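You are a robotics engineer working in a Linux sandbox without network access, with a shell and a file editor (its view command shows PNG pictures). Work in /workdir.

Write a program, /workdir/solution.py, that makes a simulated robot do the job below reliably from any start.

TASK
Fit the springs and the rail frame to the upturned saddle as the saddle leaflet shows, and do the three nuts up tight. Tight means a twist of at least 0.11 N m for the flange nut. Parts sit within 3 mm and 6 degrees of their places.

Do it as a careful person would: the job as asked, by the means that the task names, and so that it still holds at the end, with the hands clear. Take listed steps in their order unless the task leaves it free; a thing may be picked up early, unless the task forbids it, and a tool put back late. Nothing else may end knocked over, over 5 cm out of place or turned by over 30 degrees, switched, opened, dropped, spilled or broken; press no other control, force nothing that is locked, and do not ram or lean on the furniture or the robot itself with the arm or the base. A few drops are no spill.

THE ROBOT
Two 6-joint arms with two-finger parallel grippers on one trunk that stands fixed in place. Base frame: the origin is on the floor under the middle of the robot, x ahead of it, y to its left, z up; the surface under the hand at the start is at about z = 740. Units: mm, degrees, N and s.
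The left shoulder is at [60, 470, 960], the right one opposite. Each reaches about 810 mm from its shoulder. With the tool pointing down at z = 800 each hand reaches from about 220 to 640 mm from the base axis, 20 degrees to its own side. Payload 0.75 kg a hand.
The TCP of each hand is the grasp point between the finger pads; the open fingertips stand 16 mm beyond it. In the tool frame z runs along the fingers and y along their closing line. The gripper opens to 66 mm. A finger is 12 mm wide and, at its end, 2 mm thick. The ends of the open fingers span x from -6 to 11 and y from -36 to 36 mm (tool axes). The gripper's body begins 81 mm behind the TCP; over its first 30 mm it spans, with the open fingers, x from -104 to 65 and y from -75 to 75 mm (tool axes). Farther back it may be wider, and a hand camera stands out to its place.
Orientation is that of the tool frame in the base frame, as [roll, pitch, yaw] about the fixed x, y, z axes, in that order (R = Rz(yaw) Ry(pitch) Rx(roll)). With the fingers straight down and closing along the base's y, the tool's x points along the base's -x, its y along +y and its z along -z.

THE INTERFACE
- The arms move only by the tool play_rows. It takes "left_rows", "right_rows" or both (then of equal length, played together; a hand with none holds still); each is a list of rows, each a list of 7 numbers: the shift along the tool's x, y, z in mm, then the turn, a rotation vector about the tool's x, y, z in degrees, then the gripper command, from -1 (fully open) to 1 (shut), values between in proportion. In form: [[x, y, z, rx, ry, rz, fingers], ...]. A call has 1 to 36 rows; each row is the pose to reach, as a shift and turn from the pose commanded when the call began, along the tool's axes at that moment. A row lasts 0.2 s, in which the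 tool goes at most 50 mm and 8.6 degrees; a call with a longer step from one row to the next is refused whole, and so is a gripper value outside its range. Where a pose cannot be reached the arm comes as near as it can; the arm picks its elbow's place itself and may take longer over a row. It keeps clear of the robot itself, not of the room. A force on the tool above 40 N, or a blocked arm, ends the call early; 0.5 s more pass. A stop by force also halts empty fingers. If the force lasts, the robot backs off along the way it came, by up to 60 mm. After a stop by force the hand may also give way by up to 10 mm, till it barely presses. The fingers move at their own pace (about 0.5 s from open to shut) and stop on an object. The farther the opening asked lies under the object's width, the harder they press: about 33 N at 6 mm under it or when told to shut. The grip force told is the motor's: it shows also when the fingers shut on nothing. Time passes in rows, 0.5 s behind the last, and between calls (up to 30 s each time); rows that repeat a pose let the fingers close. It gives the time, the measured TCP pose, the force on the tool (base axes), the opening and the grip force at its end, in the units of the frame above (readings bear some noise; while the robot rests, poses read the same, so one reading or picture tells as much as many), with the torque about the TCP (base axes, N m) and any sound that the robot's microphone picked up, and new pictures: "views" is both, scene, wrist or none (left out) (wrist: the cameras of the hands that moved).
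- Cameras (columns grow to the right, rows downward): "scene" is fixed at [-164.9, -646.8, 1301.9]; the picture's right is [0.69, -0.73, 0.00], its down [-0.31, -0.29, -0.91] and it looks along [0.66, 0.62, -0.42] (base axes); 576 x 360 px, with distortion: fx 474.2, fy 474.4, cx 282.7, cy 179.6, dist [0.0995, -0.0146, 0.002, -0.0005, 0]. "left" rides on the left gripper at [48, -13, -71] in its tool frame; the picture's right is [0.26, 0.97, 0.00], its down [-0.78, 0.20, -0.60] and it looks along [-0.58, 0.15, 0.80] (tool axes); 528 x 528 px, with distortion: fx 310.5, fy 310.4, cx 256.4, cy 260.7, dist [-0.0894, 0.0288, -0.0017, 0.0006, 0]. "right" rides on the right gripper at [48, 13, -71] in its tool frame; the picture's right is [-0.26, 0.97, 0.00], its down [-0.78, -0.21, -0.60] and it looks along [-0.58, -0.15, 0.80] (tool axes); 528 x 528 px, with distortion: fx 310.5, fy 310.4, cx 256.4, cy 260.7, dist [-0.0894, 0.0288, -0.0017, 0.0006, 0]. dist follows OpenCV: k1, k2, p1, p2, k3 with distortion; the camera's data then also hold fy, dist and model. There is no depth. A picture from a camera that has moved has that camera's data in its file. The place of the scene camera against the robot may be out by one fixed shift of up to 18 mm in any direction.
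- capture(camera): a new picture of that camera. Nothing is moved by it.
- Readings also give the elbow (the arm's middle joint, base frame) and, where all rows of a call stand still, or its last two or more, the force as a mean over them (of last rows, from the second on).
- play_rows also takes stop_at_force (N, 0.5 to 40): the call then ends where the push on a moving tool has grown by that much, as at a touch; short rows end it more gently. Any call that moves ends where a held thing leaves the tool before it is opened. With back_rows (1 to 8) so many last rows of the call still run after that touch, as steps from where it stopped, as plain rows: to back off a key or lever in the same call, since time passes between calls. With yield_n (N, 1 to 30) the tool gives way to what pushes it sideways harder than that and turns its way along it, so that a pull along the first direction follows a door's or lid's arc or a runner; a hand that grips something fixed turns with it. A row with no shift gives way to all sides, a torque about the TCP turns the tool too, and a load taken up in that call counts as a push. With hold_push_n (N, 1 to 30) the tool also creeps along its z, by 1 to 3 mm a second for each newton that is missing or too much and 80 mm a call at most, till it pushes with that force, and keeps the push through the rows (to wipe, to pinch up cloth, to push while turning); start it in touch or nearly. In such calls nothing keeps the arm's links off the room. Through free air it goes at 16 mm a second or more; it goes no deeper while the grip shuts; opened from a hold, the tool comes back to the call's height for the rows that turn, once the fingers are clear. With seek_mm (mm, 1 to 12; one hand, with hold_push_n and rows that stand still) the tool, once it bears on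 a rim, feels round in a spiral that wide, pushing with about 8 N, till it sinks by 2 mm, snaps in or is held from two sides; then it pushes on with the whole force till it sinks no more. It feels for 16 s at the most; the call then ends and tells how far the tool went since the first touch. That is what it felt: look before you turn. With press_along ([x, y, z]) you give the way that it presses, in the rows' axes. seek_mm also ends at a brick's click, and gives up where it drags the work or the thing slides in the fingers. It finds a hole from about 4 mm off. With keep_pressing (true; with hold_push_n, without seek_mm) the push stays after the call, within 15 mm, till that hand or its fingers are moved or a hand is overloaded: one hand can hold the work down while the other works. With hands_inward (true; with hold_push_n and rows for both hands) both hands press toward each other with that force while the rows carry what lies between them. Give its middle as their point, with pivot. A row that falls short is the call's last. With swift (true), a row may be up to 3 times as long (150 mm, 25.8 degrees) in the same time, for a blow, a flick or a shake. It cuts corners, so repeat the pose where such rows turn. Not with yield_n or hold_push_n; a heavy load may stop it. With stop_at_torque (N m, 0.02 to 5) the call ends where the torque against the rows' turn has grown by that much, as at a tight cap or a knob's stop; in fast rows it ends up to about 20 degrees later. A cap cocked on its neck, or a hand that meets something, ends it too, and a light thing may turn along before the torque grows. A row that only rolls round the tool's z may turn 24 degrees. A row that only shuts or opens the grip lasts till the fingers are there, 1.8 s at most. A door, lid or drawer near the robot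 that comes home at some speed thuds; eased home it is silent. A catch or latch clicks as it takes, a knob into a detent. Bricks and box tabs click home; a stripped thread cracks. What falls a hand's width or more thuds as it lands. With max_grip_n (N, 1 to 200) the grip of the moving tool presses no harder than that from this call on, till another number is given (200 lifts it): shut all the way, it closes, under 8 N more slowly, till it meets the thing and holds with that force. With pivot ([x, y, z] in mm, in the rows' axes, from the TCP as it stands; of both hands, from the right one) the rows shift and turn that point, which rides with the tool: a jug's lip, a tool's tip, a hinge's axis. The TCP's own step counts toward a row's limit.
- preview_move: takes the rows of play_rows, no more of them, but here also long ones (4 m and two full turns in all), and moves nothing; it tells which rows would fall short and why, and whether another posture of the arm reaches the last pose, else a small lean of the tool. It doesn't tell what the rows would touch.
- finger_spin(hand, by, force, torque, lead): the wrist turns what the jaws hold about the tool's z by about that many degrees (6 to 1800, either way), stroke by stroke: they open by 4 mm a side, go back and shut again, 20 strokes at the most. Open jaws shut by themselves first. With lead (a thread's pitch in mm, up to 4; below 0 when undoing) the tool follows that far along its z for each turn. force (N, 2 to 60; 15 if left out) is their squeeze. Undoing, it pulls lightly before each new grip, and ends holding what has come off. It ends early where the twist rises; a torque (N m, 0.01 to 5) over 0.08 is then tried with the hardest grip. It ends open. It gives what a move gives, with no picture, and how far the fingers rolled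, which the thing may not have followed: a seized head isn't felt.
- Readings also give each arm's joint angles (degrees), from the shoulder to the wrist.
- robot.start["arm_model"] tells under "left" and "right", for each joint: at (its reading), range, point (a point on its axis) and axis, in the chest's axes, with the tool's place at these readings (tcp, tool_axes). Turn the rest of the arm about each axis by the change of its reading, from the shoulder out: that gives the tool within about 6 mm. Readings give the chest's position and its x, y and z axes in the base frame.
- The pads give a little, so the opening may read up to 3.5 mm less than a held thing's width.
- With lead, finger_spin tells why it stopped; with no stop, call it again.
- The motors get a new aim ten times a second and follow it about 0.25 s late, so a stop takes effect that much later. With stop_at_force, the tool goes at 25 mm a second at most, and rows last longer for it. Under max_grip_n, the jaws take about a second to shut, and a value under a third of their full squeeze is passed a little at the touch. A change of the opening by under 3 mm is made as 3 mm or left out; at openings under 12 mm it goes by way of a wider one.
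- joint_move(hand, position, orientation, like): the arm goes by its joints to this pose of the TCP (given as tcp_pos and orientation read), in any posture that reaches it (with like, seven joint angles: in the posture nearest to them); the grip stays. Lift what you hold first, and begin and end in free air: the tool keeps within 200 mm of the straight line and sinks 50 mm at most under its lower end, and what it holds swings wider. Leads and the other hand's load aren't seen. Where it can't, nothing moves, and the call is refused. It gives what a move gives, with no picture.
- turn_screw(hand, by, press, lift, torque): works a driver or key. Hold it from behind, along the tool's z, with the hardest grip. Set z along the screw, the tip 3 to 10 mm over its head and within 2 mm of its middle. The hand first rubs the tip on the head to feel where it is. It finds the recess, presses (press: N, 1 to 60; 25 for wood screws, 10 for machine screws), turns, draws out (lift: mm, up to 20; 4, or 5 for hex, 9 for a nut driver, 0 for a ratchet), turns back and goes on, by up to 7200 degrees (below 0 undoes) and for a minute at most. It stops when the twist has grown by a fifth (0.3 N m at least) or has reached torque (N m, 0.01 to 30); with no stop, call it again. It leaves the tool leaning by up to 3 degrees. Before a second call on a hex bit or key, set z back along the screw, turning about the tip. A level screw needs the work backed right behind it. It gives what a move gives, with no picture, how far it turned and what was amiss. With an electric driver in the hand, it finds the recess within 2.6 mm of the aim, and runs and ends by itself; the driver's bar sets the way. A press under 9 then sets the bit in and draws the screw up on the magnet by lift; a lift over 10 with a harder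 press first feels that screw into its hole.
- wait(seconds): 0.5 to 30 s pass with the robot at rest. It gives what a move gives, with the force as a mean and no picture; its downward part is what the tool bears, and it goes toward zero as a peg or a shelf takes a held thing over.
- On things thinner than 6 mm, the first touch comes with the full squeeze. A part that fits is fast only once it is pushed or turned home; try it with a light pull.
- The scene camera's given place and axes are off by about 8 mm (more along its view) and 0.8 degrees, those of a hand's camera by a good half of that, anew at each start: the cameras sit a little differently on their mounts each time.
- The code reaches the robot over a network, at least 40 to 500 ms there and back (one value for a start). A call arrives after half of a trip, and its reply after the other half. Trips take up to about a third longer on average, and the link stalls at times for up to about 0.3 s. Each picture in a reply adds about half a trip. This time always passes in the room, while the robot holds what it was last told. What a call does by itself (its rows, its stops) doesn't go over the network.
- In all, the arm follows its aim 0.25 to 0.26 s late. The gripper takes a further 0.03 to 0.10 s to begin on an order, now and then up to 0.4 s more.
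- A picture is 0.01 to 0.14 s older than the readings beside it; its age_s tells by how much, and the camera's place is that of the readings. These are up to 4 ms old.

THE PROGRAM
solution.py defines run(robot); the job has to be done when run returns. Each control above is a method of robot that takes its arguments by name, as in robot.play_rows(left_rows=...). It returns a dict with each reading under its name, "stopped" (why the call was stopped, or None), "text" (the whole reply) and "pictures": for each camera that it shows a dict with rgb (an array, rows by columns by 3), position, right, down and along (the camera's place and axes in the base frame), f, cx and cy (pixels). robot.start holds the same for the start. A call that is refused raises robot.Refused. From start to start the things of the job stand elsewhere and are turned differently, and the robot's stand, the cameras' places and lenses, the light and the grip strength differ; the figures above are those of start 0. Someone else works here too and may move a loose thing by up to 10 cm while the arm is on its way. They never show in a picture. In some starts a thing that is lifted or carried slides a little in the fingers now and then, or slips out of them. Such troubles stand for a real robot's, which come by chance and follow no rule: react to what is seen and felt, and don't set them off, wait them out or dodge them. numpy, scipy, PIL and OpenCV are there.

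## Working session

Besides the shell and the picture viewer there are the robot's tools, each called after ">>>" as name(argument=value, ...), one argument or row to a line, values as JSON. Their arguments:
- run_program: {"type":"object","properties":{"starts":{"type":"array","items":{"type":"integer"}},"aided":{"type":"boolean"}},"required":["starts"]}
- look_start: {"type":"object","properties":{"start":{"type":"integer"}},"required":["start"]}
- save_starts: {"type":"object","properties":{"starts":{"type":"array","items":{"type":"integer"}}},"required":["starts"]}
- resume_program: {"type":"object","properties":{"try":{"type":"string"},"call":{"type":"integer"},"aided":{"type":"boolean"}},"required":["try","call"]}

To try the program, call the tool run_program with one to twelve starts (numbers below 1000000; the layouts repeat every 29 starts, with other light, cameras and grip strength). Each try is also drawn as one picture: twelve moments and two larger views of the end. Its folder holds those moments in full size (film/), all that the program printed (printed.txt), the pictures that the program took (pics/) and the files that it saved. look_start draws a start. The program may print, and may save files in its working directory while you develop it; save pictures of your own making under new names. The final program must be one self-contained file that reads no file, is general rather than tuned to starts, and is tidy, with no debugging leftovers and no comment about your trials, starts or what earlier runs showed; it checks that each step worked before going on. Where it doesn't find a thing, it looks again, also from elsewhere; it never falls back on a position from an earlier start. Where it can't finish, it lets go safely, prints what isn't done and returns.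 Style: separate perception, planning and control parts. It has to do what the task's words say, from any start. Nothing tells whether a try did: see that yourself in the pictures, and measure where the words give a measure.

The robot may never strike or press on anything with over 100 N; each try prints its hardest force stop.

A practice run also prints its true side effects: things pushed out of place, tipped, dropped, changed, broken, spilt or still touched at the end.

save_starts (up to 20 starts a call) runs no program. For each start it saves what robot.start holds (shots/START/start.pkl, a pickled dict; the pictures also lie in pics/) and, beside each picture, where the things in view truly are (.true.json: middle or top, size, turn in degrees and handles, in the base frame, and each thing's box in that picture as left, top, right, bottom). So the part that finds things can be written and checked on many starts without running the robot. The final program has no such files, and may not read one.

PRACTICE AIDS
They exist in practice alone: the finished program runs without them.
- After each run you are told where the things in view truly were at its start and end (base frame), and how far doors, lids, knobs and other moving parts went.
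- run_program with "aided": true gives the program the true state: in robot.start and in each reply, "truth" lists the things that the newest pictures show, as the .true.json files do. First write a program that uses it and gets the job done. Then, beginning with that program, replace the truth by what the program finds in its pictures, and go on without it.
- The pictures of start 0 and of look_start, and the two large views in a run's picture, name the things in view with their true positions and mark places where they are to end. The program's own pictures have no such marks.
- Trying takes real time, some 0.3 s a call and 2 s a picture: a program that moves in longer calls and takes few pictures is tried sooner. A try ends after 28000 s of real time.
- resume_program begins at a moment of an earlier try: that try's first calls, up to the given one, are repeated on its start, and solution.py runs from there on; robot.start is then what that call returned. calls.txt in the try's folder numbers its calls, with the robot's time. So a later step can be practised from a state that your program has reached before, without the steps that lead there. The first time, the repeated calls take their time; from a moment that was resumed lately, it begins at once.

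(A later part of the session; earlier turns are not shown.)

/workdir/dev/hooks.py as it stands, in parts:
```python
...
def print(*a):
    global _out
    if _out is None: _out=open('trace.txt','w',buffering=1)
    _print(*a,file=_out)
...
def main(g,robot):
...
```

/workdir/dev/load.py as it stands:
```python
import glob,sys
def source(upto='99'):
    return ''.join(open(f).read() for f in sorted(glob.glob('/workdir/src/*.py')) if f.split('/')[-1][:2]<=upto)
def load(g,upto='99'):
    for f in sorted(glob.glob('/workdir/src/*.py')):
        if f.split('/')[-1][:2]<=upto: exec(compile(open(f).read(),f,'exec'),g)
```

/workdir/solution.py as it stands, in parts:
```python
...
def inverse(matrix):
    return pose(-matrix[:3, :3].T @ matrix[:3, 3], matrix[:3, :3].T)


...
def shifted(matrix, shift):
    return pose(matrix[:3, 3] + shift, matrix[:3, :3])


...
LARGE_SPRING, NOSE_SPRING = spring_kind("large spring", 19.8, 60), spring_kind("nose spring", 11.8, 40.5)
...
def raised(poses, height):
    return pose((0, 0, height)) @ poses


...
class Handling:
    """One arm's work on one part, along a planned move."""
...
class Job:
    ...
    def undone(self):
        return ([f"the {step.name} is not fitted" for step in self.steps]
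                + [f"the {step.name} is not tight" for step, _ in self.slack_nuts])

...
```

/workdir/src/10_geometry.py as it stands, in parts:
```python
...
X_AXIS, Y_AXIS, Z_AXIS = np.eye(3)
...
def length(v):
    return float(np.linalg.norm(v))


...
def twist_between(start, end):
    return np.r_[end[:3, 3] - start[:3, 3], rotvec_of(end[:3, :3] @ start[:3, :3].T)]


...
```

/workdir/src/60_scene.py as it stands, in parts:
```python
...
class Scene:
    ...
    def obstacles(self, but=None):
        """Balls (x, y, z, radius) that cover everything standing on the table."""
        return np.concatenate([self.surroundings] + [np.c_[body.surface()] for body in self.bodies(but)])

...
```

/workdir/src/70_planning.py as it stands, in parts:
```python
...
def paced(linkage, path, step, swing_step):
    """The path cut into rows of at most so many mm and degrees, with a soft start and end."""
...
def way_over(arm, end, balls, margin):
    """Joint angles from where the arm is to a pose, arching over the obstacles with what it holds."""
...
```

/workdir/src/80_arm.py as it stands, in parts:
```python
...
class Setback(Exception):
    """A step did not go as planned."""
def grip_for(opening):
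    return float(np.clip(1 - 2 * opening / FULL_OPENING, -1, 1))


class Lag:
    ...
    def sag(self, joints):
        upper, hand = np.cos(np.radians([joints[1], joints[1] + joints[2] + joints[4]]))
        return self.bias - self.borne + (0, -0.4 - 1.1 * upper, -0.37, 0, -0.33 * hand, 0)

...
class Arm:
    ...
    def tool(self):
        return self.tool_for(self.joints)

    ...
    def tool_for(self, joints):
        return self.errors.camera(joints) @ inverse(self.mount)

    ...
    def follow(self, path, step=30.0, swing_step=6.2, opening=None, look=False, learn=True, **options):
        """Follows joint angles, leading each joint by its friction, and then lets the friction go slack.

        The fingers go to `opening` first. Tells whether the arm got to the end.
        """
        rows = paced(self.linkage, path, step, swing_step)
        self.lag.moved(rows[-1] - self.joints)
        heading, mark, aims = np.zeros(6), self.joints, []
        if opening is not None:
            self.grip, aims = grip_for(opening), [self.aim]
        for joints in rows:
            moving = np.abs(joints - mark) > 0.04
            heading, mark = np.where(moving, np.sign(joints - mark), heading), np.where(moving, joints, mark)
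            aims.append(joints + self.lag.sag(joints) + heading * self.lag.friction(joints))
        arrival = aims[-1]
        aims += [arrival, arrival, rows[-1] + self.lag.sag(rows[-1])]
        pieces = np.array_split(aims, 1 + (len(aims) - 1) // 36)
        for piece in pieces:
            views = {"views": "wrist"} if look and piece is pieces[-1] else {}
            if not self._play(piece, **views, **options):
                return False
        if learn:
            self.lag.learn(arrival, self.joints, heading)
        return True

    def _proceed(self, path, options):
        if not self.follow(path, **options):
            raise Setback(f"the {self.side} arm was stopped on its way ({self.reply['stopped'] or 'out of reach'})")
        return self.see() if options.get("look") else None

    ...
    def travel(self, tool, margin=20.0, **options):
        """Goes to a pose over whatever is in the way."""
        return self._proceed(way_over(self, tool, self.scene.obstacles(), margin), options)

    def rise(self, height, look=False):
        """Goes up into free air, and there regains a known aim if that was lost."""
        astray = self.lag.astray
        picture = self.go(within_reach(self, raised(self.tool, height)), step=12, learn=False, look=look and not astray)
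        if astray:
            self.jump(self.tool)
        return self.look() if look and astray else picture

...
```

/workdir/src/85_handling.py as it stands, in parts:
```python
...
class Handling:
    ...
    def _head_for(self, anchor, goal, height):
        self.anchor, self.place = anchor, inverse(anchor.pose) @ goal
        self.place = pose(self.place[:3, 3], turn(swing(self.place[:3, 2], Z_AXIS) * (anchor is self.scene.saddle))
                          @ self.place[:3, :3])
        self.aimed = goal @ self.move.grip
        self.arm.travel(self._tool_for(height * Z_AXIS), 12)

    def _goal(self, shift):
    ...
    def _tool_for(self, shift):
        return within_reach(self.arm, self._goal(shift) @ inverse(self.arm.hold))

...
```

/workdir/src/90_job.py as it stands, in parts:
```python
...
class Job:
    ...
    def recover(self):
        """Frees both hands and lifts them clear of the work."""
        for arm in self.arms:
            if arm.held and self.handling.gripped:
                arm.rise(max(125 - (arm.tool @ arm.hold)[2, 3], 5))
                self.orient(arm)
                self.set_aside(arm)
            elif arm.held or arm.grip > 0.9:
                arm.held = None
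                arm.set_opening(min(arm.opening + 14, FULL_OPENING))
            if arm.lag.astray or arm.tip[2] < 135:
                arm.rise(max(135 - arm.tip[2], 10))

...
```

```bash
cd /workdir && cat src/60_scene.py
```

```text
# ======================================================================================
# Perception: finding the saddle and the parts, and keeping track of them
# ======================================================================================

Sighting = namedtuple("Sighting", "pose share count")


def evidence_layer(picture, name, gap=7):
    """From 0 to 1, how much each pixel looks like grey metal, brass, an edge, or coils up to `gap` pixels apart."""
    if (name, gap) not in picture.evidence:
        if name == "brass":
            layer = np.minimum((picture.warm - picture.wood - 0.08) / 0.2, (picture.yellow - 0.06) / 0.12)
        elif name == "grey":
            layer = (picture.wood - picture.warm - 0.06) / 0.14
        elif name == "edge":
            slopes = np.hypot(*np.gradient(np.log(picture.bright)))
            layer = cv2.GaussianBlur(np.minimum(slopes / 0.05, 1), (0, 0), 1.2)
        else:
            warmth, pattern = picture.coil_layers(gap)
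            busy = np.clip((cv2.blur(pattern, (5, 5)) - 0.08) / 0.12, 0, 1)
            grey = np.clip((picture.wood - warmth - 0.06) / 0.14, 0, 1)
            layer = grey * (busy if name == "coil" else 1 - 0.6 * busy)
        picture.evidence[name, gap] = np.clip(layer, 0, 1).astype(np.float32)
    return picture.evidence[name, gap]


class Map:
    """What some pictures show over a rectangle of the board's plane, level by level."""

    CELL, LEVEL, MARGIN = 2.0, 3.0, 56

    def __init__(self, pictures, low, high):
        self.pictures, self.low, self.levels = pictures, np.asarray(low, float), {}
        self.shape = np.ceil(np.subtract(high, low) / self.CELL).astype(int)
        cells = np.stack(np.meshgrid(*(np.arange(-self.MARGIN, n + self.MARGIN) for n in self.shape), indexing="ij"), -1)
        self.grid = self.low + self.CELL * cells

    def level(self, name, z):
        key = name, round(z / self.LEVEL)
        if key not in self.levels:
            points = np.dstack([self.grid, np.full(self.grid.shape[:2], key[1] * self.LEVEL)])
            total, weight = np.zeros((2, *points.shape[:2]), np.float32)
            for picture in self.pictures:
                pixels = picture.project(points)
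                nearness = picture.shows(pixels) * (200 / np.linalg.norm(points - picture.eye, axis=-1)) ** 2
                total += nearness * picture.sample(evidence_layer(picture, name), pixels)
                weight += nearness
            self.levels[key] = total / np.maximum(weight, 1e-6), (weight > 0).astype(np.float32)
        return self.levels[key]

    def _mean(self, name, probes):
        total, seen = np.zeros((2, *self.shape), np.float32)
        for x, y, z in probes:
            i, j = np.clip(np.rint(np.array([x, y]) / self.CELL).astype(int) + self.MARGIN, 0, 2 * self.MARGIN)
            values, shown = self.level(name, z)
            total += values[i:i + self.shape[0], j:j + self.shape[1]]
            seen += shown[i:i + self.shape[0], j:j + self.shape[1]]
        return total / np.maximum(seen, 0.75 * len(probes))

    def peaks(self, name, inside, outside, attitudes, count, apart):
        """The best poses, with their scores, among the attitudes shifted anywhere in the rectangle."""
        scores = np.array([self._mean(name, carry(attitude, inside)) - self._mean(name, carry(attitude, outside))
                           for attitude in attitudes])
        which, best = scores.argmax(0), scores.max(0)
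        places = self.grid[self.MARGIN:-self.MARGIN, self.MARGIN:-self.MARGIN]
        found = []
        for _ in range(count):
            cell = np.unravel_index(best.argmax(), best.shape)
            found.append((float(best[cell]), shifted(attitudes[which[cell]], np.r_[places[cell], 0])))
            best[np.linalg.norm(places - places[cell], axis=-1) < apart] = -1
        return found


def saddle_guesses(picture):
    """Poses of the saddle that would explain a picture whose own pose is as the motors read it."""
    plate = Prism(PLATE, 0, 0, IRON)
    grid = np.array([(x, y, PLATE_TOP) for x in range(-72, 73, 12) for y in range(62, 110, 9)], float)
    core = np.all([plate.covers(grid + shift) for shift in circle(6) * 4], 0)
    nose = [(x, y, PLATE_TOP) for x in (-11, 11) for y in (-104, -92, -79)]
    leather = [(x, y, PLATE_TOP) for x, y in mirrored([(0, 57), (20, 51), (40, 45), (60, 40), (0, 30), (0, 0), (0, -30),
                                                       (0, -60), (30, 120), (60, 115), (85, 98), (96, 70), (25, -90)])]
    picture.wood = float(np.median(picture.warm[picture.free]))
    seen = Map([picture], picture.eye[:2] - (120, 380), picture.eye[:2] + (380, 380))
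    attitudes = [flat_pose(0, 0, TABLE_Z + BOARD_THICKNESS, yaw) for yaw in np.arange(-30, 31, 3)]
    return seen.peaks("grey", np.r_[grid[core], nose], np.array(leather), attitudes, 6, 14)


class Scene:
    """What is known of the board, the saddle and the parts."""

    LOW, HIGH = -BOARD_HALF - (75, 60), BOARD_HALF + (45, 60)
    SLIDES = np.eye(6)[:, [0, 1, 5]]
    BARE_WOOD = np.array([(x, y, 0) for x in range(-140, 141, 14) for y in range(-360, 361, 14)
                          if abs(y) > 140 or abs(x + 25) > 65 + 0.5 * max(y + 20, 0)], float)

    def __init__(self):
        self.board, self.saddle = board_body(), saddle_body()
        self.loose, self.fitted = [], []
        self.shunned = []       # pairs of an arm and a pose of its tool at which a move has failed
        self.surroundings, self.saddle_doubt = surroundings(), np.diag([0.5, 0.5, 0.2]) ** 2

    def bodies(self, but=None):
        return [body for body in [self.board, self.saddle] + self.loose + self.fitted if body is not but]

    def obstacles(self, but=None):
        """Balls (x, y, z, radius) that cover everything standing on the table."""
        return np.concatenate([self.surroundings] + [np.c_[body.surface()] for body in self.bodies(but)])

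    def judge_wood(self, picture, otherwise):
        pixels = picture.project(self.BARE_WOOD)
        pixels = pixels[picture.shows(pixels)]
        picture.wood = float(np.median(picture.sample(picture.warm, pixels[None]))) if len(pixels) > 25 else otherwise

    def locate_camera(self, picture, spread, held=lambda camera: []):
        """Fits the camera's pose and, with it, where the saddle has slid to between its pegs."""
        def sight(camera, saddle):
            picture.pose = camera
            riding = [self.saddle.at(saddle)] + [part.at(saddle @ part.place) for part in self.fitted if part.sharp]
            lying = [body for body in [self.board] + self.loose if body.sharp]
            edges = clear_edges(picture, riding + lying, [body for body in self.bodies() if not body.sharp] + held(camera))
            return [(edges, np.c_[-edges.slopes(picture.eye),
                                  edges.slopes(saddle[:3, 3]) * (edges.owners < len(riding))[:, None]])]

        start = picture.pose
        fit = Fit(sight, [start, self.saddle.pose], block_diag(spread, self.SLIDES @ np.linalg.cholesky(self.saddle_doubt)))
        picture.pose = start
        return fit

    def follow_saddle(self, fit):
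        self.saddle.pose = fit.poses[1]
        for part in self.fitted:
            part.pose = self.saddle.pose @ part.place
        self.saddle_doubt = self.SLIDES.T @ fit.covariance[6:, 6:] @ self.SLIDES + np.diag([0.15, 0.15, 0.06]) ** 2

    def add_fitted(self, part, place):
        """A nut keeps the yaw that it was seen to have."""
        yaw = bearing((inverse(self.saddle.pose) @ part.pose)[:3, 0]) if part.kind is NUT else 0.0
        part.place = place @ flat_pose(0, 0, 0, yaw)
        part.pose = self.saddle.pose @ part.place
        self.fitted.append(part)

    def saddle_touched(self):
        self.saddle_doubt = self.saddle_doubt + np.diag([1.2, 1.2, 0.6]) ** 2

    def refit(self, part, pictures, shift=2.0, rise=1.0, tilt=1.0, yaw=4.0):
        """The part's pose from pictures, near where it is thought to be."""
        spread = np.diag([shift, shift, rise, tilt, tilt, yaw if part.kind.period else 0.0])
        if part.lying:
            spread[5, 5] = yaw
        middle = carry(part.pose, (0, 0, part.kind.height / 2)) - part.pose[:3, 3]
        spread[:3] += np.radians(np.cross(middle, spread[3:].T)).T
        return fit_body(part, pictures, self.bodies(but=part), spread)

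    def pin_down(self, part, pictures, doubt):
        """As refit, but a part that rests in one of the usual ways is put just so: a picture tells depth poorly."""
        if part.lying and not part.sharp:
            return find_lying_spring(part, pictures)
        best = free = self.refit(part, pictures, doubt, doubt / 2, doubt / 2 + 0.5, doubt)
        shift, best_share = 1.5 if part.sharp else 3.0, 0.0
        spread = self.SLIDES * (shift, shift, 3.0 if part.kind.period else 0.0)
        for where in resting_poses(Part(part.kind, free.pose), pictures[0].eye):
            rise, tilt = abs(where[2, 3] - free.pose[2, 3]), angle_between(where[:3, 2], free.pose[:3, 2])
            needed = 0.6 if not part.sharp else 0.8 if rise < 4 and tilt < 7 else 0.92
            if rise < 15 and tilt < (17 if part.sharp else 28):
                fit = fit_body(part.at(where), pictures, self.bodies(but=part), spread)
                if fit.share > max(best_share, needed * free.share):
                    best, best_share = fit, fit.share
        return best

    def find_on_saddle(self, part, pictures):
        """The pose of a part near where it ought to be on the saddle; None if the pictures do not show it there."""
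        kind = part.kind
        if kind is LOWER_CUP:
            return part.pose if shows_rings(part, pictures[0], self.saddle) else None
        fit = self.refit(part, pictures, *((1.5, 3.0, 3.0, 20.0 if kind is NUT else 1.0) if part.sharp else (3.0, 5.0, 4.0)))
        if (fit.share + filling(Part(kind, fit.pose), pictures)) / 2 < 1.2 * kind.least_share:
            return None
        miss = Part(kind, fit.pose).middle - part.middle
        centred_by_collar = not part.sharp and abs(miss[2]) < 3 and length(miss[:2]) < 7
        return part.pose if centred_by_collar else fit.pose

    def discover(self, kind, pictures, wanted):
        """Adds to the loose parts those of a kind that the pictures show plainly. Gives guesses at more."""
        sighted = self._sight_parts(kind, pictures, Map(pictures, self.LOW, self.HIGH), wanted, False)
        plain = [part for part, share in sighted if share > kind.least_share + (0.05 if part.sharp else 0.25)
                 and (part.seated or kind in (FRAME, LARGE_SPRING, NOSE_SPRING))]
        self._add_loose(plain, wanted)
        return [part for part, _ in sighted if not self.overlaps(part)]

    def discover_near(self, kind, pictures, wanted, spot, reach):
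        """Adds to the loose parts those of a kind that close pictures show round a spot, however they have fallen."""
        sighted = self._sight_parts(kind, pictures, Map(pictures, spot[:2] - reach, spot[:2] + reach), wanted, True)
        self._add_loose([part for part, share in sighted if share > part.least_share], wanted)

    def _add_loose(self, parts, wanted):
        limit = len(self.loose) + wanted
        for part in parts:
            if len(self.loose) < limit and not self.overlaps(part):
                self.loose.append(part)

    def _sight_parts(self, kind, pictures, seen, wanted, fallen):
        """Parts that would explain the map, the likeliest first, each with the share of its outline that is seen."""
        found = []
        for *clue, least_score in clues(kind, fallen):
            peaks = seen.peaks(*clue, wanted + 6, min(kind.radius / 2 + 8, 30))
            guesses = [(score, Part(kind, where)) for score, where in peaks]
            guesses = [(score, part) for score, part in guesses if score > least_score and not self.overlaps(part)]
            for score, part in guesses[:wanted + 3]:
                views = best_views(part, pictures)
                if views:
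                    part, share = self._make_out(part, views, fallen)
                    found.append((share + (0.5 if part.sharp else 0.1) * score, part, share))
        return [(part, share) for _, part, share in sorted(found, key=lambda entry: -entry[0])]

    def _make_out(self, part, views, fallen):
        """The part that a rough guess turns out to be, and the share of its outline that is seen."""
        def best_from(starts):
            doubts = (2.5, 0.8 if fallen else 4.0, 5.0, 20.0) if part.kind is NUT else (4.0, 4.0, 5.0, 5.0)
            fits = [self.refit(Part(part.kind, where), views, *doubts) for where in starts]
            least_count = 0.7 * max(fit.count for fit in fits) + 1
            return max(fits, key=lambda fit: fit.support / max(fit.count, least_count)).pose

        if not part.lying:
            part.pose = best_from(fallen_poses(part) if fallen else [part.pose])
        if part.kind is LOWER_CUP and not shows_spigot(part, views):
            part = Part(UPPER_CUP, part.pose @ pose(-5 * Z_AXIS))
            part.pose = best_from([part.pose])
        fit = self.pin_down(part, views, 3.0)
        part.pose, share = fit.pose, fit.share * (fit.count >= 25)
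        return part, min(share, Part.STANDING_SPRING_SHARE + 0.02) if part.lying and not part.sharp else share

    def overlaps(self, part):
        """Whether something known stands where the part would be."""
        core = carry(part.pose, part.kind.inside)
        studs = carry(self.saddle.pose, STUD_TIPS)
        posts = np.array([solid.centre for solid in self.board.solids if isinstance(solid, Disc)])
        if part.kind is not FRAME and np.linalg.norm((np.r_[studs, posts] - core.mean(0))[:, :2], axis=1).min() < 11:
            return True
        if part.kind.period <= 60 and np.mean(core[:, 2] < floor_height(part.middle) - 2) >= 0.25:
            return True
        for other in self.loose + self.fitted:
            gaps = np.linalg.norm((core[:, None] - carry(other.pose, other.kind.inside))[..., :2], axis=2).min(1)
            middle = length((core.mean(0) - carry(other.pose, other.kind.inside).mean(0))[:2])
            if np.mean(gaps < 6) > 0.5 or (other.kind.period == 0 and middle < other.kind.radius):
                return True
        return False


def filling(part, pictures):
    """How much of the part's body looks like its metal."""
    values = []
    for picture in pictures:
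        pixels = picture.project(carry(part.pose, part.kind.inside))
        values += list(picture.sample(evidence_layer(picture, part.kind.evidence), pixels[None])[0, picture.shows(pixels)])
    return float(np.mean(values)) if len(values) > 4 else 0.0


def shows_spigot(cup, pictures):
    """Whether a cup has the ring of a spigot on its upper side; the other side is quite plain."""
    spokes = circle(32)[:, None] * np.arange(8.5, 18.1, 0.5)[:, None] + 7 * Z_AXIS
    marks = [0.0]
    for picture in pictures:
        pixels = picture.project(carry(cup.pose, spokes))
        values = cv2.blur(np.log(picture.sample(picture.bright, pixels)), (1, 3))[picture.shows(pixels).all(1)]
        plain = np.linspace(values[:, :3].mean(1), values[:, -3:].mean(1), values.shape[1]).T
        marks += list(np.abs(values - plain).max(1))
    return np.median(marks) > 0.055


def find_lying_spring(spring, pictures):
    """A spring on its side mirrors the table at its flanks, so it is found by the band of lights along its back."""
    kind = spring.kind
    middle, axis = carry(spring.pose, kind.height / 2 * Z_AXIS), unit(spring.pose[:3, 2] * (1, 1, 0))
    grid = np.array(list(itertools.product(np.linspace(-1, 1, 31), np.linspace(-1, 1, 15))))
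    band, share, count = np.all(np.abs(grid) < (0.75, 0.45), 1), 0.0, 0
    layers = [evidence_layer(picture, "coil", int(np.clip(2100 / length(picture.eye - middle), 7, 21))) for picture in pictures]
    for _ in range(5):
        middle[2] = floor_height(middle) + kind.radius
        offsets = grid * (kind.height / 2 + 6, kind.radius + 3) @ np.array([axis, np.cross(Z_AXIS, axis)])
        shown, weights = np.zeros((2, len(grid)))
        for picture, layer in zip(pictures, layers):
            pixels = picture.project(middle + offsets + 0.3 * kind.radius * Z_AXIS)
            shown += picture.shows(pixels)
            weights += picture.shows(pixels) * picture.sample(layer, pixels[None])[0]
        weights /= np.maximum(shown, 1)
        share, count = 0.6 * weights[band].sum() / max(np.count_nonzero(shown[band]), 1), np.count_nonzero(shown)
        if np.mean(shown[band] > 0) < 0.97 or share < 0.1:
            break
        middle += np.average(offsets, 0, weights)
        longest = np.linalg.eigh(np.cov(offsets.T, aweights=weights))[1][:, -1]
        axis = longest * np.sign(longest @ axis)
    rotation = turn(swing(spring.pose[:3, 2], axis)) @ spring.pose[:3, :3]
    return Sighting(pose(middle - axis * kind.height / 2, rotation), share, count)


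def shows_rings(cup, picture, saddle):
    """Whether the faint rims of a lower cup stand out on the plate, which is of the same iron."""
    contrasts = []
    for radius, z in ((21.0, 3.0), (12.8, 9.0)):
        spokes = carry(cup.pose, circle(48)[:, None] * (radius + np.linspace(-3.75, 3.75, 31))[:, None] + z * Z_AXIS)
        pixels, sights = picture.project(spokes), spokes[:, 15] - picture.eye
        hidden = [struck < np.linalg.norm(sights, axis=1) - 12 for _, struck in saddle.strikes(picture.eye, unit(sights))]
        clear = picture.shows(pixels).all(1) & ~np.any(hidden, 0)
        values = np.log(picture.sample(picture.bright, pixels))
        slopes = np.abs(cv2.blur(values[:, 2:] - values[:, :-2], (1, 3)))[clear]
        contrasts.append(np.median(slopes[:, 10:19].max(1) / (np.median(slopes, 1) + 0.002)) if clear.sum() > 10 else 0.0)
    return np.mean(contrasts) > max(1.7, 330 / length(picture.eye - cup.pose[:3, 3]))


def sits(where, place):
    """Whether a part is at its place, as far as a picture can tell."""
    miss = twist_between(where, place)
    return length(miss[:2]) < 3.5 and abs(miss[2]) < 3.5 and angle_between(where[:3, 2], place[:3, 2]) < 6


def resting_poses(part, eye):
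    """Poses of rest that look like the part's own from the eye: square on a support, or leaning off the board's edge."""
    kind = part.kind
    mark = kind.height * (0.5 if part.sharp else 1.0) * Z_AXIS      # the point of it that is seen best
    sight, upright = carry(part.pose, mark) - eye, turn(swing(part.pose[:3, 2], Z_AXIS)) @ part.pose[:3, :3]

    def on_sight(rotation, z):
        """The flatter the line of sight, the less a change of height is put down to a slide along it."""
        place, way = eye + sight - rotation @ mark, unit(sight)
        place += (z - place[2]) * way[2] / (way[2] ** 2 + 0.25 ** 2) * way
        return pose((*place[:2], z), rotation)

    def overhang(where):
        return np.r_[where[:2, 3] - np.clip(where[:2, 3], -BOARD_HALF, BOARD_HALF), 0]

    floors = set() if kind is FRAME else {-BOARD_THICKNESS, 0.0, HOLLOW_FLOOR, PLATE_TOP}
    for z in {z for _, _, z in SEATS.get(kind, ())} | floors:
        where = on_sight(upright, z)
        if support_height(kind, where[:3, 3]) == z and (z >= 0 or length(overhang(where)) > kind.radius - 3):
            yield where
    if kind is LARGE_SPRING:
        away = unit(overhang(on_sight(upright, -6)))
        where = on_sight(turn(LEAN * np.cross(Z_AXIS, away)) @ upright, kind.radius * np.sin(np.radians(LEAN)) - BOARD_THICKNESS)
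        if 5 < length(overhang(where)) < kind.radius + 3:
            yield where


def clues(kind, fallen):
    """What to look for in a map: a layer, probes inside and outside the part, its poses over the origin, a least score."""
    levels = (0, 7, 15, 23, 31) if fallen else (0, 7)
    if kind is FRAME:
        rests = [FRAME_LYING] + [pose(z * Z_AXIS) for z in (24, 36) if fallen]
        groups = [[flat_pose(0, 0, 0, yaw) @ rest for yaw in range(0, 360, 3) for rest in rests],
                  [pose(FRAME_ON_POSTS[2, 3] * Z_AXIS)]]
    elif kind.evidence == "coil":
        on_side = pose((-kind.height / 2, 0, kind.radius - 3), turn(90 * Y_AXIS))
        groups = [[pose(z * Z_AXIS) for z in (0, -BOARD_THICKNESS, PLATE_TOP)[:2 + fallen]],
                  [flat_pose(0, 0, z, yaw) @ on_side for yaw in range(0, 180, 15) for z in (0, PLATE_TOP)[:1 + fallen]]]
    else:
        groups = [[flat_pose(0, 0, z, yaw) for yaw in (range(0, 180, 4) if kind is BRACE else [0]) for z in levels]]
    found = [(kind.evidence, kind.inside, kind.outside, group, kind.least_score - 0.07 * fallen) for group in groups]
    if kind is LOWER_CUP and fallen:        # on the plate, which is of the same iron, only its bore and rim show
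        rims, faces = (np.r_[ring_probes(inner, [9], 12), ring_probes(outer, [3], 12)] for inner, outer in ((4.5, 21), (8.5, 17)))
        found.append(("edge", rims, faces, [pose(z * Z_AXIS) for z in (PLATE_TOP, PLATE_TOP + 6)], 0.15))
    return found


def fallen_poses(part):
    """How a fallen part that seems to stand there may lie: a nut also on its head or side, any other part aslant."""
    if part.kind is not NUT:
        return [part.pose] + [turned_about(part.pose, part.middle, 20 * axis) for axis in circle(6)]
    ground = np.r_[part.middle[:2], support_height(NUT, part.middle)]
    return [tilted(NUT, ground + z * Z_AXIS, tilt, yaw)
            for tilt, z, period in ((0, 6.0, 60), (180, 5.5, 60), (98, 8.0, 360)) for yaw in range(0, period, 30)]


def best_views(part, pictures, count=3):
    """The pictures that show the most of a part, and largest."""
    points = carry(part.pose, part.kind.inside)
    shares = [np.mean(picture.shows(picture.project(points))) for picture in pictures]
    worth = [share ** 2 / length(picture.eye - points.mean(0)) for share, picture in zip(shares, pictures)]
    return [pictures[k] for k in np.argsort(worth)[::-1][:count] if shares[k] > 0.45]
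```

```bash
cd /workdir && cat src/87_nuts.py && cat dev/build.sh && cat dev/hooks.py && ls runs | tail -20
```

```text
# ======================================================================================
# Control: running a nut down its stud and tightening it
# ======================================================================================


class Tightening:
    """Turns a nut in strokes about its stud, taking a fresh grip on its flats for each."""

    SEATED, FIRM, TIGHT = 0.13, 0.18, 0.25      # N m; a reading holds up to 0.1 of the wrist's own friction

    def __init__(self, strokes, nut):
        self.strokes, self.nut, self.arm, self.scene = strokes, nut, strokes.arm, strokes.arm.scene
        tip = min(STUD_TIPS, key=lambda tip: length((tip - nut.place[:3, 3])[:2]))
        self.seat, self.aside, self.yaw, self.prisings = tip[2] - NUT_SEATS, np.zeros(3), strokes.first, 0
        self.twist = 0.0        # the highest reading of the last turns

    def run(self):
        self._approach()
        sweep, turned, misses = self.strokes.first - self.strokes.last, 0.0, 0
        while turned < 12 * 360 and misses < 8:
            start, careful = self.yaw, self._height < 1.3 * NUT_LEAD
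            end = max(self.strokes.last, start - 120) if careful else self.strokes.last
            whole = self._stroke(end, 7.0 if careful else 9.0 + 0.035 * sweep)
            on_flats = NUT_FLATS - 1.5 < self.arm.opening < NUT_FLATS + 3.2
            turned += start - self.yaw
            if on_flats:
                self._nut_turned(start - self.yaw)
            else:
                misses += 1
                self._move_nut(1.5 if self.arm.opening > NUT_FLATS else -1.0, 0)
            if whole and on_flats:
                self._swing_back(look=careful or turned // 200 != (turned - start + self.yaw) // 200)
            else:
                self._withdraw()
                self._approach()
                if not whole and self._tighten():
                    return self._check_height(self._withdraw(look=True))
                misses += not whole
        raise Setback("a flange nut does not come tight")

    # ---- where the nut is

    @property
    def _height(self):
        return self.nut.place[2, 3] - self.seat

    def _move_nut(self, rise, yaw):
        place = self.nut.place
        z = np.clip(place[2, 3] + rise, self.seat, self.seat + NUT_SEATS - NUT_SLIDES + 1)
        self.nut.place = flat_pose(*place[:2, 3], z, bearing(place[:3, 0]) + yaw)
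        self.nut.pose = self.scene.saddle.pose @ self.nut.place

    def _nut_turned(self, angle):
        self._move_nut(-NUT_LEAD * angle / 360, self.yaw + 30 - bearing(self.nut.pose[:3, 0]))

    def _sight(self, picture, yaw_doubt):
        fit = fit_body(self.nut, [picture], self.scene.bodies(but=self.nut), np.diag([0.8, 0.8, 0.5, 0.5, 0.5, yaw_doubt]))
        if fit.share > 0.4:
            twist = twist_between(self.nut.pose, fit.pose)
            self.aside = 0.6 * twist[:3] * (1, 1, 0)
            self._move_nut(0, twist[5])

    def _check_height(self, picture):
        where = self.scene.find_on_saddle(self.nut, [picture])
        if where is not None and where[2, 3] - self.scene.saddle.pose[2, 3] - self.seat > 5.5:
            self._move_nut(where[2, 3] - self.nut.pose[2, 3] - 1.5, 0)
            raise Setback("a flange nut is stuck above its seat")

    def _first_flats(self):
        """The first yaw in the hand's swing at which the fingers lie on two flats."""
        first = self.strokes.first + self.strokes.SPARE
        return first - (first - bearing(self.nut.pose[:3, 0]) - 30) % 60

    # ---- moves

    def _tool(self, yaw, height=0.0):
        return pinch(self.nut.pose[:3, 3] + self.aside + (self.strokes.DEPTH + height) * Z_AXIS, yaw, self.strokes.pitch)

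    def _arc(self, end, rise=0.0):
        shares = np.linspace(0, 1, 2 + int(abs(end - self.yaw) / 4))[1:]
        return [self.arm.joints] + [self.arm.joints_for(self._tool(self.yaw + share * (end - self.yaw), share * rise))
                                    for share in shares]

    def _approach(self):
        arm = self.arm
        arm.grip, self.yaw = grip_for(self.strokes.OPENING), self._first_flats()
        arm.travel(self._tool(self.yaw, 24), 8)
        self._sight(arm.go(self._tool(self.yaw, 11), step=8, look=True), 15.0)
        self.yaw = self._first_flats()
        arm.go(self._tool(self.yaw), step=5)
        self._centre()

    def _centre(self):
        for _ in range(2):
            target = self._tool(self.yaw)
            if length((inverse(target) @ self.arm.tool)[:3, 3] * (1, 0.6, 1)) > 2.3:
                self.arm.go(target, step=5, learn=False)

    def _stroke(self, end, swing_step):
        """Grips and turns. Tells whether the nut gave way all along."""
        middle = (self.yaw + end) / 2
        whole = self.arm.follow(self._arc(end, -NUT_LEAD * (self.yaw - end) / 360), swing_step=swing_step, opening=0,
                                learn=False, swift=True, stop_at_torque=self.SEATED)
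        self.yaw = middle + wrapped(bearing(-self.arm.tool[:3, 0]) - middle)
        self.scene.saddle_touched()
        return whole

    def _swing_back(self, look):
        start = self._first_flats()
        if not self.arm.follow(self._arc(start), swing_step=18, opening=self.strokes.OPENING, look=look, swift=True):
            raise Setback(f"the {self.arm.side} arm was stopped at a flange nut")
        self.yaw = start
        if look:
            self._sight(self.arm.see(), 3.0)
        self._centre()

    def _withdraw(self, look=False):
        self.arm.set_opening(self.strokes.OPENING)
        return self.arm.rise(22, look)

    def _tighten(self):
        """Turns on by small steps. Tells whether the nut is tight.

        It is when the twist is high, or when it prises the hardest grip open: once under a firm twist, or time after time.
        """
        arm, twists, openings = self.arm, [0.0], []
        arm.set_opening(0)
        self.scene.saddle_touched()
        while len(twists) < 20 and self.yaw > self.strokes.last - 6 and abs(arm.opening - NUT_FLATS) < 1.5:
            arm.turn_on(arm.joints_for(self._tool(self.yaw - 3)) - arm.joints_for(self._tool(self.yaw)))
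            self.yaw -= 3
            twists.append(arm.twist)
            openings.append(arm.opening)
            steady, prised = np.mean(twists[-2:]), arm.opening - min(openings)
            self.prisings += arm.opening >= NUT_FLATS + 1.5 and prised > 0.9 and max(twists) > self.SEATED
            if steady > self.TIGHT or (steady > self.FIRM and prised > 0.45) or self.prisings > 3:
                self._nut_turned(0)
                self.twist = max(twists)
                return True
            if len(twists) > 7 and np.mean(twists[-4:]) < 0.06:
                break
        self._nut_turned(3 * len(openings))
        self._withdraw()
        self._approach()
        return False


#!/bin/bash
cd /workdir && python3 -c "
import sys; sys.path.insert(0,'dev'); import load
open('solution.py','w').write(load.source())"
python3 -m pyflakes solution.py 2>/dev/null; wc -l solution.py
# dev-only logging
import pickle, os, time, sys, cv2, numpy as np
np.set_printoptions(precision=2,suppress=True,linewidth=220)
T0=time.time(); _out=None; _log=None; CALLS=[0]; LAST={}
_print=print
def print(*a):
    global _out
    if _out is None: _out=open('trace.txt','w',buffering=1)
    _print(*a,file=_out)
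def log(**e):
    global _log
    if _log is None: _log=open('log.pkl','wb')
    pickle.dump(dict(e,call=CALLS[0]),_log); _log.flush()
def f(v,n=1): return '['+' '.join(f'{x:.{n}f}' for x in np.ravel(v))+']'
def _names(g):
    N={id(v):k for k,v in g.items() if isinstance(v,type) or type(v).__name__ in ('Kind','Hand')}
    for k,v in g.items():
        if type(v).__name__=='Kind': N[id(v.solids)]='solids:'+k
    for k,v in g['HANDS'].items(): N[id(v)]='hand:'+k
    return N
def checkpoint(g,robot,job):
    N=_names(g); N[id(robot)]='robot'
    class P(pickle.Pickler):
        def persistent_id(s,o):
            if type(o).__name__ in ('Picture','Handling') or (isinstance(o,dict) and 'pictures' in o): return 'none'
            return N.get(id(o)) if not (isinstance(o,type) and o.__module__ in ('builtins','numpy')) else None
    P(open(f'ck_{CALLS[0]}.pkl','wb')).dump(job)
def restore(g,robot,path):
    class U(pickle.Unpickler):
        def persistent_load(s,k): return robot if k=='robot' else None if k=='none' else g[k[7:]].solids if k.startswith('solids:') else g['HANDS'][k[5:]] if k.startswith('hand:') else g[k]
    return U(open(path,'rb')).load()
class Counted:
    def __init__(s,r): s.r=r; s.start=r.start; s.Refused=r.Refused
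    def __getattr__(s,k):
        fn=getattr(s.r,k)
        def call(**a):
            CALLS[0]+=1; r=fn(**a); LAST['t']=r.get('time',0)
            if r.get('truth'): LAST['truth']=r['truth']
            head=r['text'].split('time:')[0].strip().replace('\n',' ')
            extra=[l for l in r['text'].split('\n') if 'sound' in l.lower() or 'heard' in l.lower()]
            if r['stopped'] or extra or 'hold_push_n' in a or 'reach' in head: print(f'   c{CALLS[0]} TEXT',{k:v for k,v in a.items() if 'rows' not in k},r['stopped'],'|',head[:400],extra)
            log(kind='call',control=k,args=a,reply={k:v for k,v in r.items() if k!='pictures'})
            return r
        return call
def wrap(cls,name,before=None,after=None):
    fn=getattr(cls,name)
    def w(s,*a,**k):
        if before: before(s,*a,**k)
        r=fn(s,*a,**k)
        if after: after(s,r,*a,**k)
        return r
    setattr(cls,name,w)
def install(g):
    Arm,Job,H,T=g['Arm'],g['Job'],g['Handling'],g['Tightening']; st={}; tb,inv=g['twist_between'],g['inverse']
    def head(): return f"c{CALLS[0]} t{LAST.get('t',0):.0f} rt{time.time()-T0:.0f}"
    def followed(s,ok,path,**o):
        r=s.reply; k=s.side; e=tb(s.tool_for(path[-1]),s.tool)
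        print(f"  {k[0]} {head()} tip {f(s.tip)} err {f(e)} q {f(s.joints,0)} F {f(r[k+'_force'],0)} tw {s.twist:.2f} op {s.opening}"+('' if ok else ' STOPPED'))
    wrap(Arm,'follow',after=followed)
    wrap(Arm,'turn_on',after=lambda s,r,c: print(f"  turn_on {head()} tw {s.twist:.2f} op {s.opening} yaw {g['bearing'](-s.tool[:3,0]):.1f} F {f(s.reply[s.side+'_force'],0)}"))
    wrap(Arm,'set_opening',after=lambda s,r,o: print(f"  set_opening {o} {head()} -> {s.opening} gf {s.reply[s.side+'_grasp_force']}"))
    wrap(Arm,'jump',after=lambda s,r,o: print(f"  jump {s.side[0]} {head()} tip {f(s.tip)} err {f(tb(o,s.tool))}"))
    wrap(g['Scene'],'locate_camera',after=lambda s,r,*a,**k: st.update(fit=r))
    def seen(s,q):
        ft=st['fit']; q.n=CALLS[0]; d=tb(ft.starts[0]@inv(s.mount),ft.pose@inv(s.mount))
        print(f"  see#{q.n} {s.side} share {ft.share:.2f} n {ft.count} d {f(d)} |u| {np.linalg.norm(ft.steps):.1f} sd {f(np.sqrt(np.diag(ft.covariance))[:3],2)} saddle {f(tb(g['SADDLE_ON_BOARD'],s.scene.saddle.pose)[[0,1,5]])}")
        log(kind='see',side=s.side,pose=q.pose,start=ft.starts[0],spread=ft.spread,share=ft.share,mount=s.mount,opening=s.opening,joints=s.joints,wood=q.wood,
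            hold=s.hold,held=s.held.kind.name if s.held else None,saddle=s.scene.saddle.pose,parts=[(p.kind.name,p.pose,p in s.scene.fitted) for p in s.scene.loose+s.scene.fitted])
    wrap(Arm,'see',after=seen)
    fb=g['fit_body']
    def fit_body(body,pictures,others,spread):
        ft=fb(body,pictures,others,spread); chain=[sys._getframe(k).f_code.co_name for k in (1,2,3,4)]
        if 'discover' not in chain and '_make_out' not in chain+[sys._getframe(5).f_code.co_name]:
            name=[v.name for k,v in g.items() if type(v).__name__=='Kind' and v.solids is body.solids]
            print(f"    fit({chain[1]}) #{getattr(pictures[0],'n','?')} share {ft.share:.2f} n {ft.count} d {f(tb(body.pose,ft.pose))} at {f(ft.pose[:3,3])} tilt {f(ft.pose[:2,2]*57.3)}")
            log(kind='fit',n=getattr(pictures[0],'n',None),pose=ft.pose,start=body.pose,name=name,share=ft.share,by=chain[1])
        return ft
    g['fit_body']=fit_body
    wrap(g['Scene'],'find_on_saddle',after=lambda s,r,p,q: print('  ON SADDLE',p.kind.name,None if r is None else f(tb(p.pose,r))))
    def sighted(s,r,kind,pictures,seen,wanted,fallen):
        print('  SIGHTED',kind.name,'near' if fallen else 'far',wanted,' '.join(f"{p.kind.name[0]}{f(p.middle,0)}t{g['angle_between'](p.pose[:3,2],g['Z_AXIS']):.0f}:{sh:.2f}" for p,sh in r[:wanted+3]))
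    wrap(g['Scene'],'_sight_parts',after=sighted)
    def found(s,r,parts,wanted):
        for p in parts:
            if p in s.loose: print('  FOUND',p.kind.name,f(p.pose[:3,3]),f(g['rotvec_of'](p.pose),0))
    wrap(g['Scene'],'_add_loose',after=found)
    def step(name):
        def before(s,*a):
            print(f'STEP {name}',s.steps[0].name if s.steps else len(s.slack_nuts),head()); checkpoint(g,s.arms[0].robot,s)
        return before
    wrap(Job,'fit_next',before=step('fit')); wrap(Job,'tighten_next',before=step('tighten'))
    for n in ('survey','inspect','recover','stand_clear'): wrap(Job,n,before=lambda s,*a,n=n: print('JOB',n,head()))
    def planned(s,r,m):
        w=m.source.arms.index(m.arm); A,B=m.source.where@m.grip,m.goal@m.grip; ab=g['angle_between']; Z=g['Z_AXIS']
        print(f"PLAN {s.kind.name} {m.arm.side} cost {m.source.taking[w,m.family]:.1f}+{m.target.leaving[w,m.family]:.1f} pitch {ab(A[:3,2],-Z):.0f}->{ab(B[:3,2],-Z):.0f} yaw {g['bearing'](-A[:3,0]):.0f}->{g['bearing'](-B[:3,0]):.0f} from {f(m.source.where[:3,3])} to {f(m.goal[:3,3])}")
    wrap(H,'__init__',after=planned)
    def held(s,r,*a):
        if s.place is not None: print(f"    IN HAND {r} hold {f(tb(inv(s.move.grip),s.arm.hold))} miss {f(tb(s.arm.tool@s.arm.hold,s._goal(0)))}")
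        else: print(f"    IN HAND hold {f(tb(inv(s.move.grip),s.arm.hold))}")
    wrap(H,'_find_in_hand',after=held)
    for n in ("_align","_thread","_dip","_lower","_let_go","tip_out"): wrap(H,n,before=lambda s,*a,n=n: print(" ",n,[round(float(x),1) for x in a[:2]]))
    wrap(T,'__init__',after=lambda s,r,k,n: print(f'STROKES {k.arm.side} pitch {k.pitch} {k.first:.0f}..{k.last:.0f} cost {k.cost:.1f} nut {f(n.place[:3,3])}'))
    wrap(T,'_stroke',after=lambda s,r,*a: print(f'  STROKE whole {r} yaw {s.yaw:.0f} height {s._height:.2f} aside {f(s.aside[:2])}'))
    wrap(T,'_tighten',before=lambda s: print('  TIGHTEN'),after=lambda s,r: print('  TIGHT',r))
    def say(*a): print('SAY',head(),*a); _print(f'c{CALLS[0]}',*a)
    g['print']=say
def main(g,robot):
    install(g); R=Counted(robot)
    try:
        if robot.start.get('time',0)>0:
            path=open('/workdir/tmp/resume.txt').read().strip(); CALLS[0]=int(path.split('ck_')[1].split('.')[0])
            job=restore(g,R,path)
            for A in job.arms: A.reply=robot.start; A.finger_views=[None]*6
            if os.path.exists('/workdir/tmp/resume.py'): exec(open('/workdir/tmp/resume.py').read(),g,dict(job=job))
            job.run(); _print('undone',job.undone())
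        else: g['run_job'](R)
    finally: _print('real time %.0f'%(time.time()-T0))
036_start260
037_start260
038_start260
039_start260
040_start264
040_start265
040_start266
040_start267
040_start268
040_start269
040_start270
040_start271
040_start272
040_start273
040_start274
040_start275
041_start273
041_start275
042_start275
043_start275
```

```bash
cd /workdir && python3 - <<'E'
import re
p='src/80_arm.py'; s=open(p).read()
s=s.replace('''            self.grip, aims = grip_for(opening), [self.aim]
        for joints in rows:
''','''            self.grip, aims = grip_for(opening), [self.aim]
        aims += self._giving_in()
        for joints in rows:
''')
s=s.replace('''    def _proceed(self, path, options):
''','''    def _giving_in(self):
        """Aims that lead back to where the arm is, if something has held it far from its aim."""
        slack = self.joints + self.lag.sag(self.joints)
        apart = twist_between(self.linkage.tool(self.aim), self.linkage.tool(slack))
        return list(paced(self.linkage, [self.aim, slack], 30.0, 6.0)) if length(apart / (25, 25, 25, 4, 4, 4)) > 1 else []

    def _proceed(self, path, options):
''')
s=s.replace('''        return self._proceed(way_over(self, tool, self.scene.obstacles(), margin), options)
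''','''        path = way_over(self, tool, self.scene.obstacles(), margin)
        picture = self._proceed(path, options)
        if length((self.tool - self.tool_for(path[-1]))[:3, 3]) > 25:
            raise Setback(f"something holds the {self.side} arm back")
        return picture
''')
open(p,'w').write(s)
p='src/85_handling.py'; s=open(p).read()
s=s.replace('''        self.arm.travel(self._tool_for(height * Z_AXIS), 12)
''','''        self.arm.travel(self._tool_for(height * Z_AXIS), 12 if self.part.sharp else 18)
''')
open(p,'w').write(s)
p='src/90_job.py'; s=open(p).read()
s=s.replace("arm.rise(max(125 - (arm.tool @ arm.hold)[2, 3], 5))","arm.rise(max(140 - (arm.tool @ arm.hold)[2, 3], 12))")
open(p,'w').write(s)
E
diff -r src old/src_035; grep -n "gates\|STUD_TIPS\|def leaflet_steps" -A1 src/40_kit.py | head -60; cat dev/dev_solution.py; cat dev/short.py; ls runs/042_start275 runs/043_start275 runs/041_start275 | head -60
```

```text
diff -r src/80_arm.py old/src_035/80_arm.py
133d132
<         aims += self._giving_in()
149,154d147
<     def _giving_in(self):
<         """Aims that lead back to where the arm is, if something has held it far from its aim."""
<         slack = self.joints + self.lag.sag(self.joints)
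<         apart = twist_between(self.linkage.tool(self.aim), self.linkage.tool(slack))
<         return list(paced(self.linkage, [self.aim, slack], 30.0, 6.0)) if length(apart / (25, 25, 25, 4, 4, 4)) > 1 else []
< 
169,173c162
<         path = way_over(self, tool, self.scene.obstacles(), margin)
<         picture = self._proceed(path, options)
<         if length((self.tool - self.tool_for(path[-1]))[:3, 3]) > 25:
<             raise Setback(f"something holds the {self.side} arm back")
<         return picture
---
>         return self._proceed(way_over(self, tool, self.scene.obstacles(), margin), options)
diff -r src/85_handling.py old/src_035/85_handling.py
120c120
<         self.arm.travel(self._tool_for(height * Z_AXIS), 12 if self.part.sharp else 18)
---
>         self.arm.travel(self._tool_for(height * Z_AXIS), 12)
diff -r src/90_job.py old/src_035/90_job.py
239c239
<                 arm.rise(max(140 - (arm.tool @ arm.hold)[2, 3], 12))
---
>                 arm.rise(max(125 - (arm.tool @ arm.hold)[2, 3], 5))
11:STUD_TIPS = np.array([(-60, 76, 112.2), (60, 76, 112.2), (0, -94.1, 82.0)])     # in the saddle's frame
12-HOLLOW_FLOOR, PLATE_TOP = 19.6, 23.2
--
30:    solids += [Disc(x, y, 4, 30, z - 18, STEEL, edges=()) for x, y, z in STUD_TIPS]
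31:    solids += [Disc(x, y, 4, z - 18, z, STEEL, rounding=0.8, edges=("top", "flank")) for x, y, z in STUD_TIPS]
32-    return Body(solids, SADDLE_ON_BOARD)
--
160:        FRAME: np.c_[FRAME_EYES[:, :2], FRAME_EYES[:, 2] + STUD_TIPS[0, 2] - STUD_TIPS[:, 2]]}
161-SEATS = {LOWER_CUP: [(-95, 190, 8), (-20, 190, 8)], UPPER_CUP: [(-95, 330, 4), (-20, 330, 4)], BRACE: [(70, 285, 9)],
--
221:    gates: the heights over that place at which it has to pass over something, the highest first;
222-    drop: the height at which it is let go.
--
226:        x, y, tip = STUD_TIPS[stud]
227-        self.kind, self.drop, self.tried = kind, drop, False
--
229:        self.gates = [tip - z] + ([collar] if collar else [])
230-        self.name = kind.name if kind.period > 60 else f"{kind.name} on the {('near', 'far', 'nose')[stud]} stud"
--
233:def leaflet_steps():
234-    """The parts in the order in which the leaflet puts them on."""
--
240:            + [Step(NUT, stud, STUD_TIPS[stud, 2] - NUT_SLIDES) for stud in (*rear, 2)])
241-
import sys; sys.path.insert(0,'/workdir/dev')
import load, hooks; load.load(globals())
open('source.py','w').write(load.source())
run_job=run
def run(robot): hooks.main(globals(),robot)
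# the job's first steps only
import sys; sys.path.insert(0,'/workdir/dev')
import load, hooks; load.load(globals())
open('source.py','w').write(load.source())
def run_job(robot):
    job=Job(robot); job.PATIENCE=3; job.steps=job.steps[:int(open('/workdir/tmp/steps.txt').read())]; job.run(); hooks._print('undone',job.undone())
def run(robot): hooks.main(globals(),robot)
runs/041_start275:
calls.txt
ck_0.pkl
ck_106.pkl
ck_50.pkl
ck_83.pkl
film
film.png
log.pkl
pics
printed.txt
solution.py
source.py
trace.txt

runs/042_start275:
calls.txt
film
film.png
printed.txt
solution.py

runs/043_start275:
calls.txt
film
film.png
printed.txt
solution.py
```

```bash
cd /workdir && cat runs/040_start275/printed.txt | tail -30; sed -n 1,5p runs/040_start275/calls.txt; wc -l runs/040_start275/calls.txt; tail -n 30 runs/040_start275/calls.txt | cut -c1-220
```

```text
Setback: the large spring does not go onto its stud.
Setback: the left arm refused a move: row 1 steps farther than a row can; nothing moved.
Setback: the left arm refused a move: row 1 steps farther than a row can; nothing moved.
Setback: the left arm refused a move: row 1 steps farther than a row can; nothing moved.
Setback: the left arm refused a move: row 1 steps farther than a row can; nothing moved.
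Setback: the left arm refused a move: row 1 steps farther than a row can; nothing moved.
Setback: the left arm refused a move: row 1 steps farther than a row can; nothing moved.
Setback: the left arm refused a move: row 1 steps farther than a row can; nothing moved.
Setback: the left arm refused a move: row 1 steps farther than a row can; nothing moved.
Setback: the left arm refused a move: row 1 steps farther than a row can; nothing moved.
Setback: the left arm refused a move: row 1 steps farther than a row can; nothing moved.
Not done: the large spring on the far stud is not fitted; the large spring on the near stud is not fitted; the upper spring cup on the far stud is not fitted; the upper spring cup on the near stud is not fitted; the nose spring on the nose stud is not fitted; the rail frame is not fitted; the cross brace is not fitted; the flange nut on the far stud is not fitted; the flange nut on the near stud is not fitted; the flange nut on the nose stud is not fitted.
1 1.7 s joint_move
2 3.4 s joint_move
3 4.2 s play_rows
4 7.7 s play_rows
5 10.8 s play_rows
98 runs/040_start275/calls.txt
69 204.2 s play_rows
70 205.9 s play_rows
71 208.8 s play_rows
72 210.8 s play_rows
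73 212.4 s play_rows
74 214.5 s play_rows
75 216.2 s play_rows
76 217.9 s play_rows
77 219.6 s play_rows
78 221.4 s play_rows
79 224.1 s play_rows
80 226.0 s play_rows
81 227.5 s play_rows
82 229.2 s play_rows
83 232.1 s play_rows
84 234.1 s play_rows
85 235.6 s play_rows
86 237.3 s play_rows
87 239.0 s play_rows
88 240.7 s play_rows
89 242.4 s play_rows
90 244.1 s play_rows
91 246.8 s play_rows
92 248.8 s play_rows
93 250.3 s play_rows
94 252.0 s play_rows
95 255.0 s play_rows
96 256.9 s play_rows
97 260.2 s play_rows
98 265.1 s play_rows
```

```bash
cd /workdir && cat > dev/slidetest.py <<'E'
# the job's first steps, with the belief about a spring's place in the fingers put out on purpose
import sys; sys.path.insert(0,'/workdir/dev')
import load, hooks; load.load(globals())
open('source.py','w').write(load.source())
import numpy as np
COUNT=[0]
_take=Handling.take
def take(s):
    _take(s)
    if s.kind is LARGE_SPRING and s.move.goal[2,3]>15:
        COUNT[0]+=1
        if COUNT[0] in (1,3):
            a=s.arm; a.hold=s.steady_hold=inverse(a.tool)@raised(a.tool@a.hold,5.5); hooks.print('INJECTED')
Handling.take=take
_rec=Job.recover
def recover(s):
    if COUNT[0]==3 and not getattr(s,'hooked',False):
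        s.hooked=True
        for a in s.arms:
            if a.held:
                hooks.print('HOOKING'); a.rise(max(112-(a.tool@a.hold)[2,3],5)); old=s.scene.obstacles
                s.scene.obstacles=lambda but=None: s.scene.surroundings
                try: a.travel(shifted(a.tool,(0,-60,0)),0)
                finally: s.scene.obstacles=old
    _rec(s)
Job.recover=recover
def run_job(robot):
    job=Job(robot); job.steps=job.steps[:4]; job.run(); hooks._print('undone',job.undone())
def run(robot): hooks.main(globals(),robot)
E
cp dev/slidetest.py solution.py
```

```text
(no output)
```

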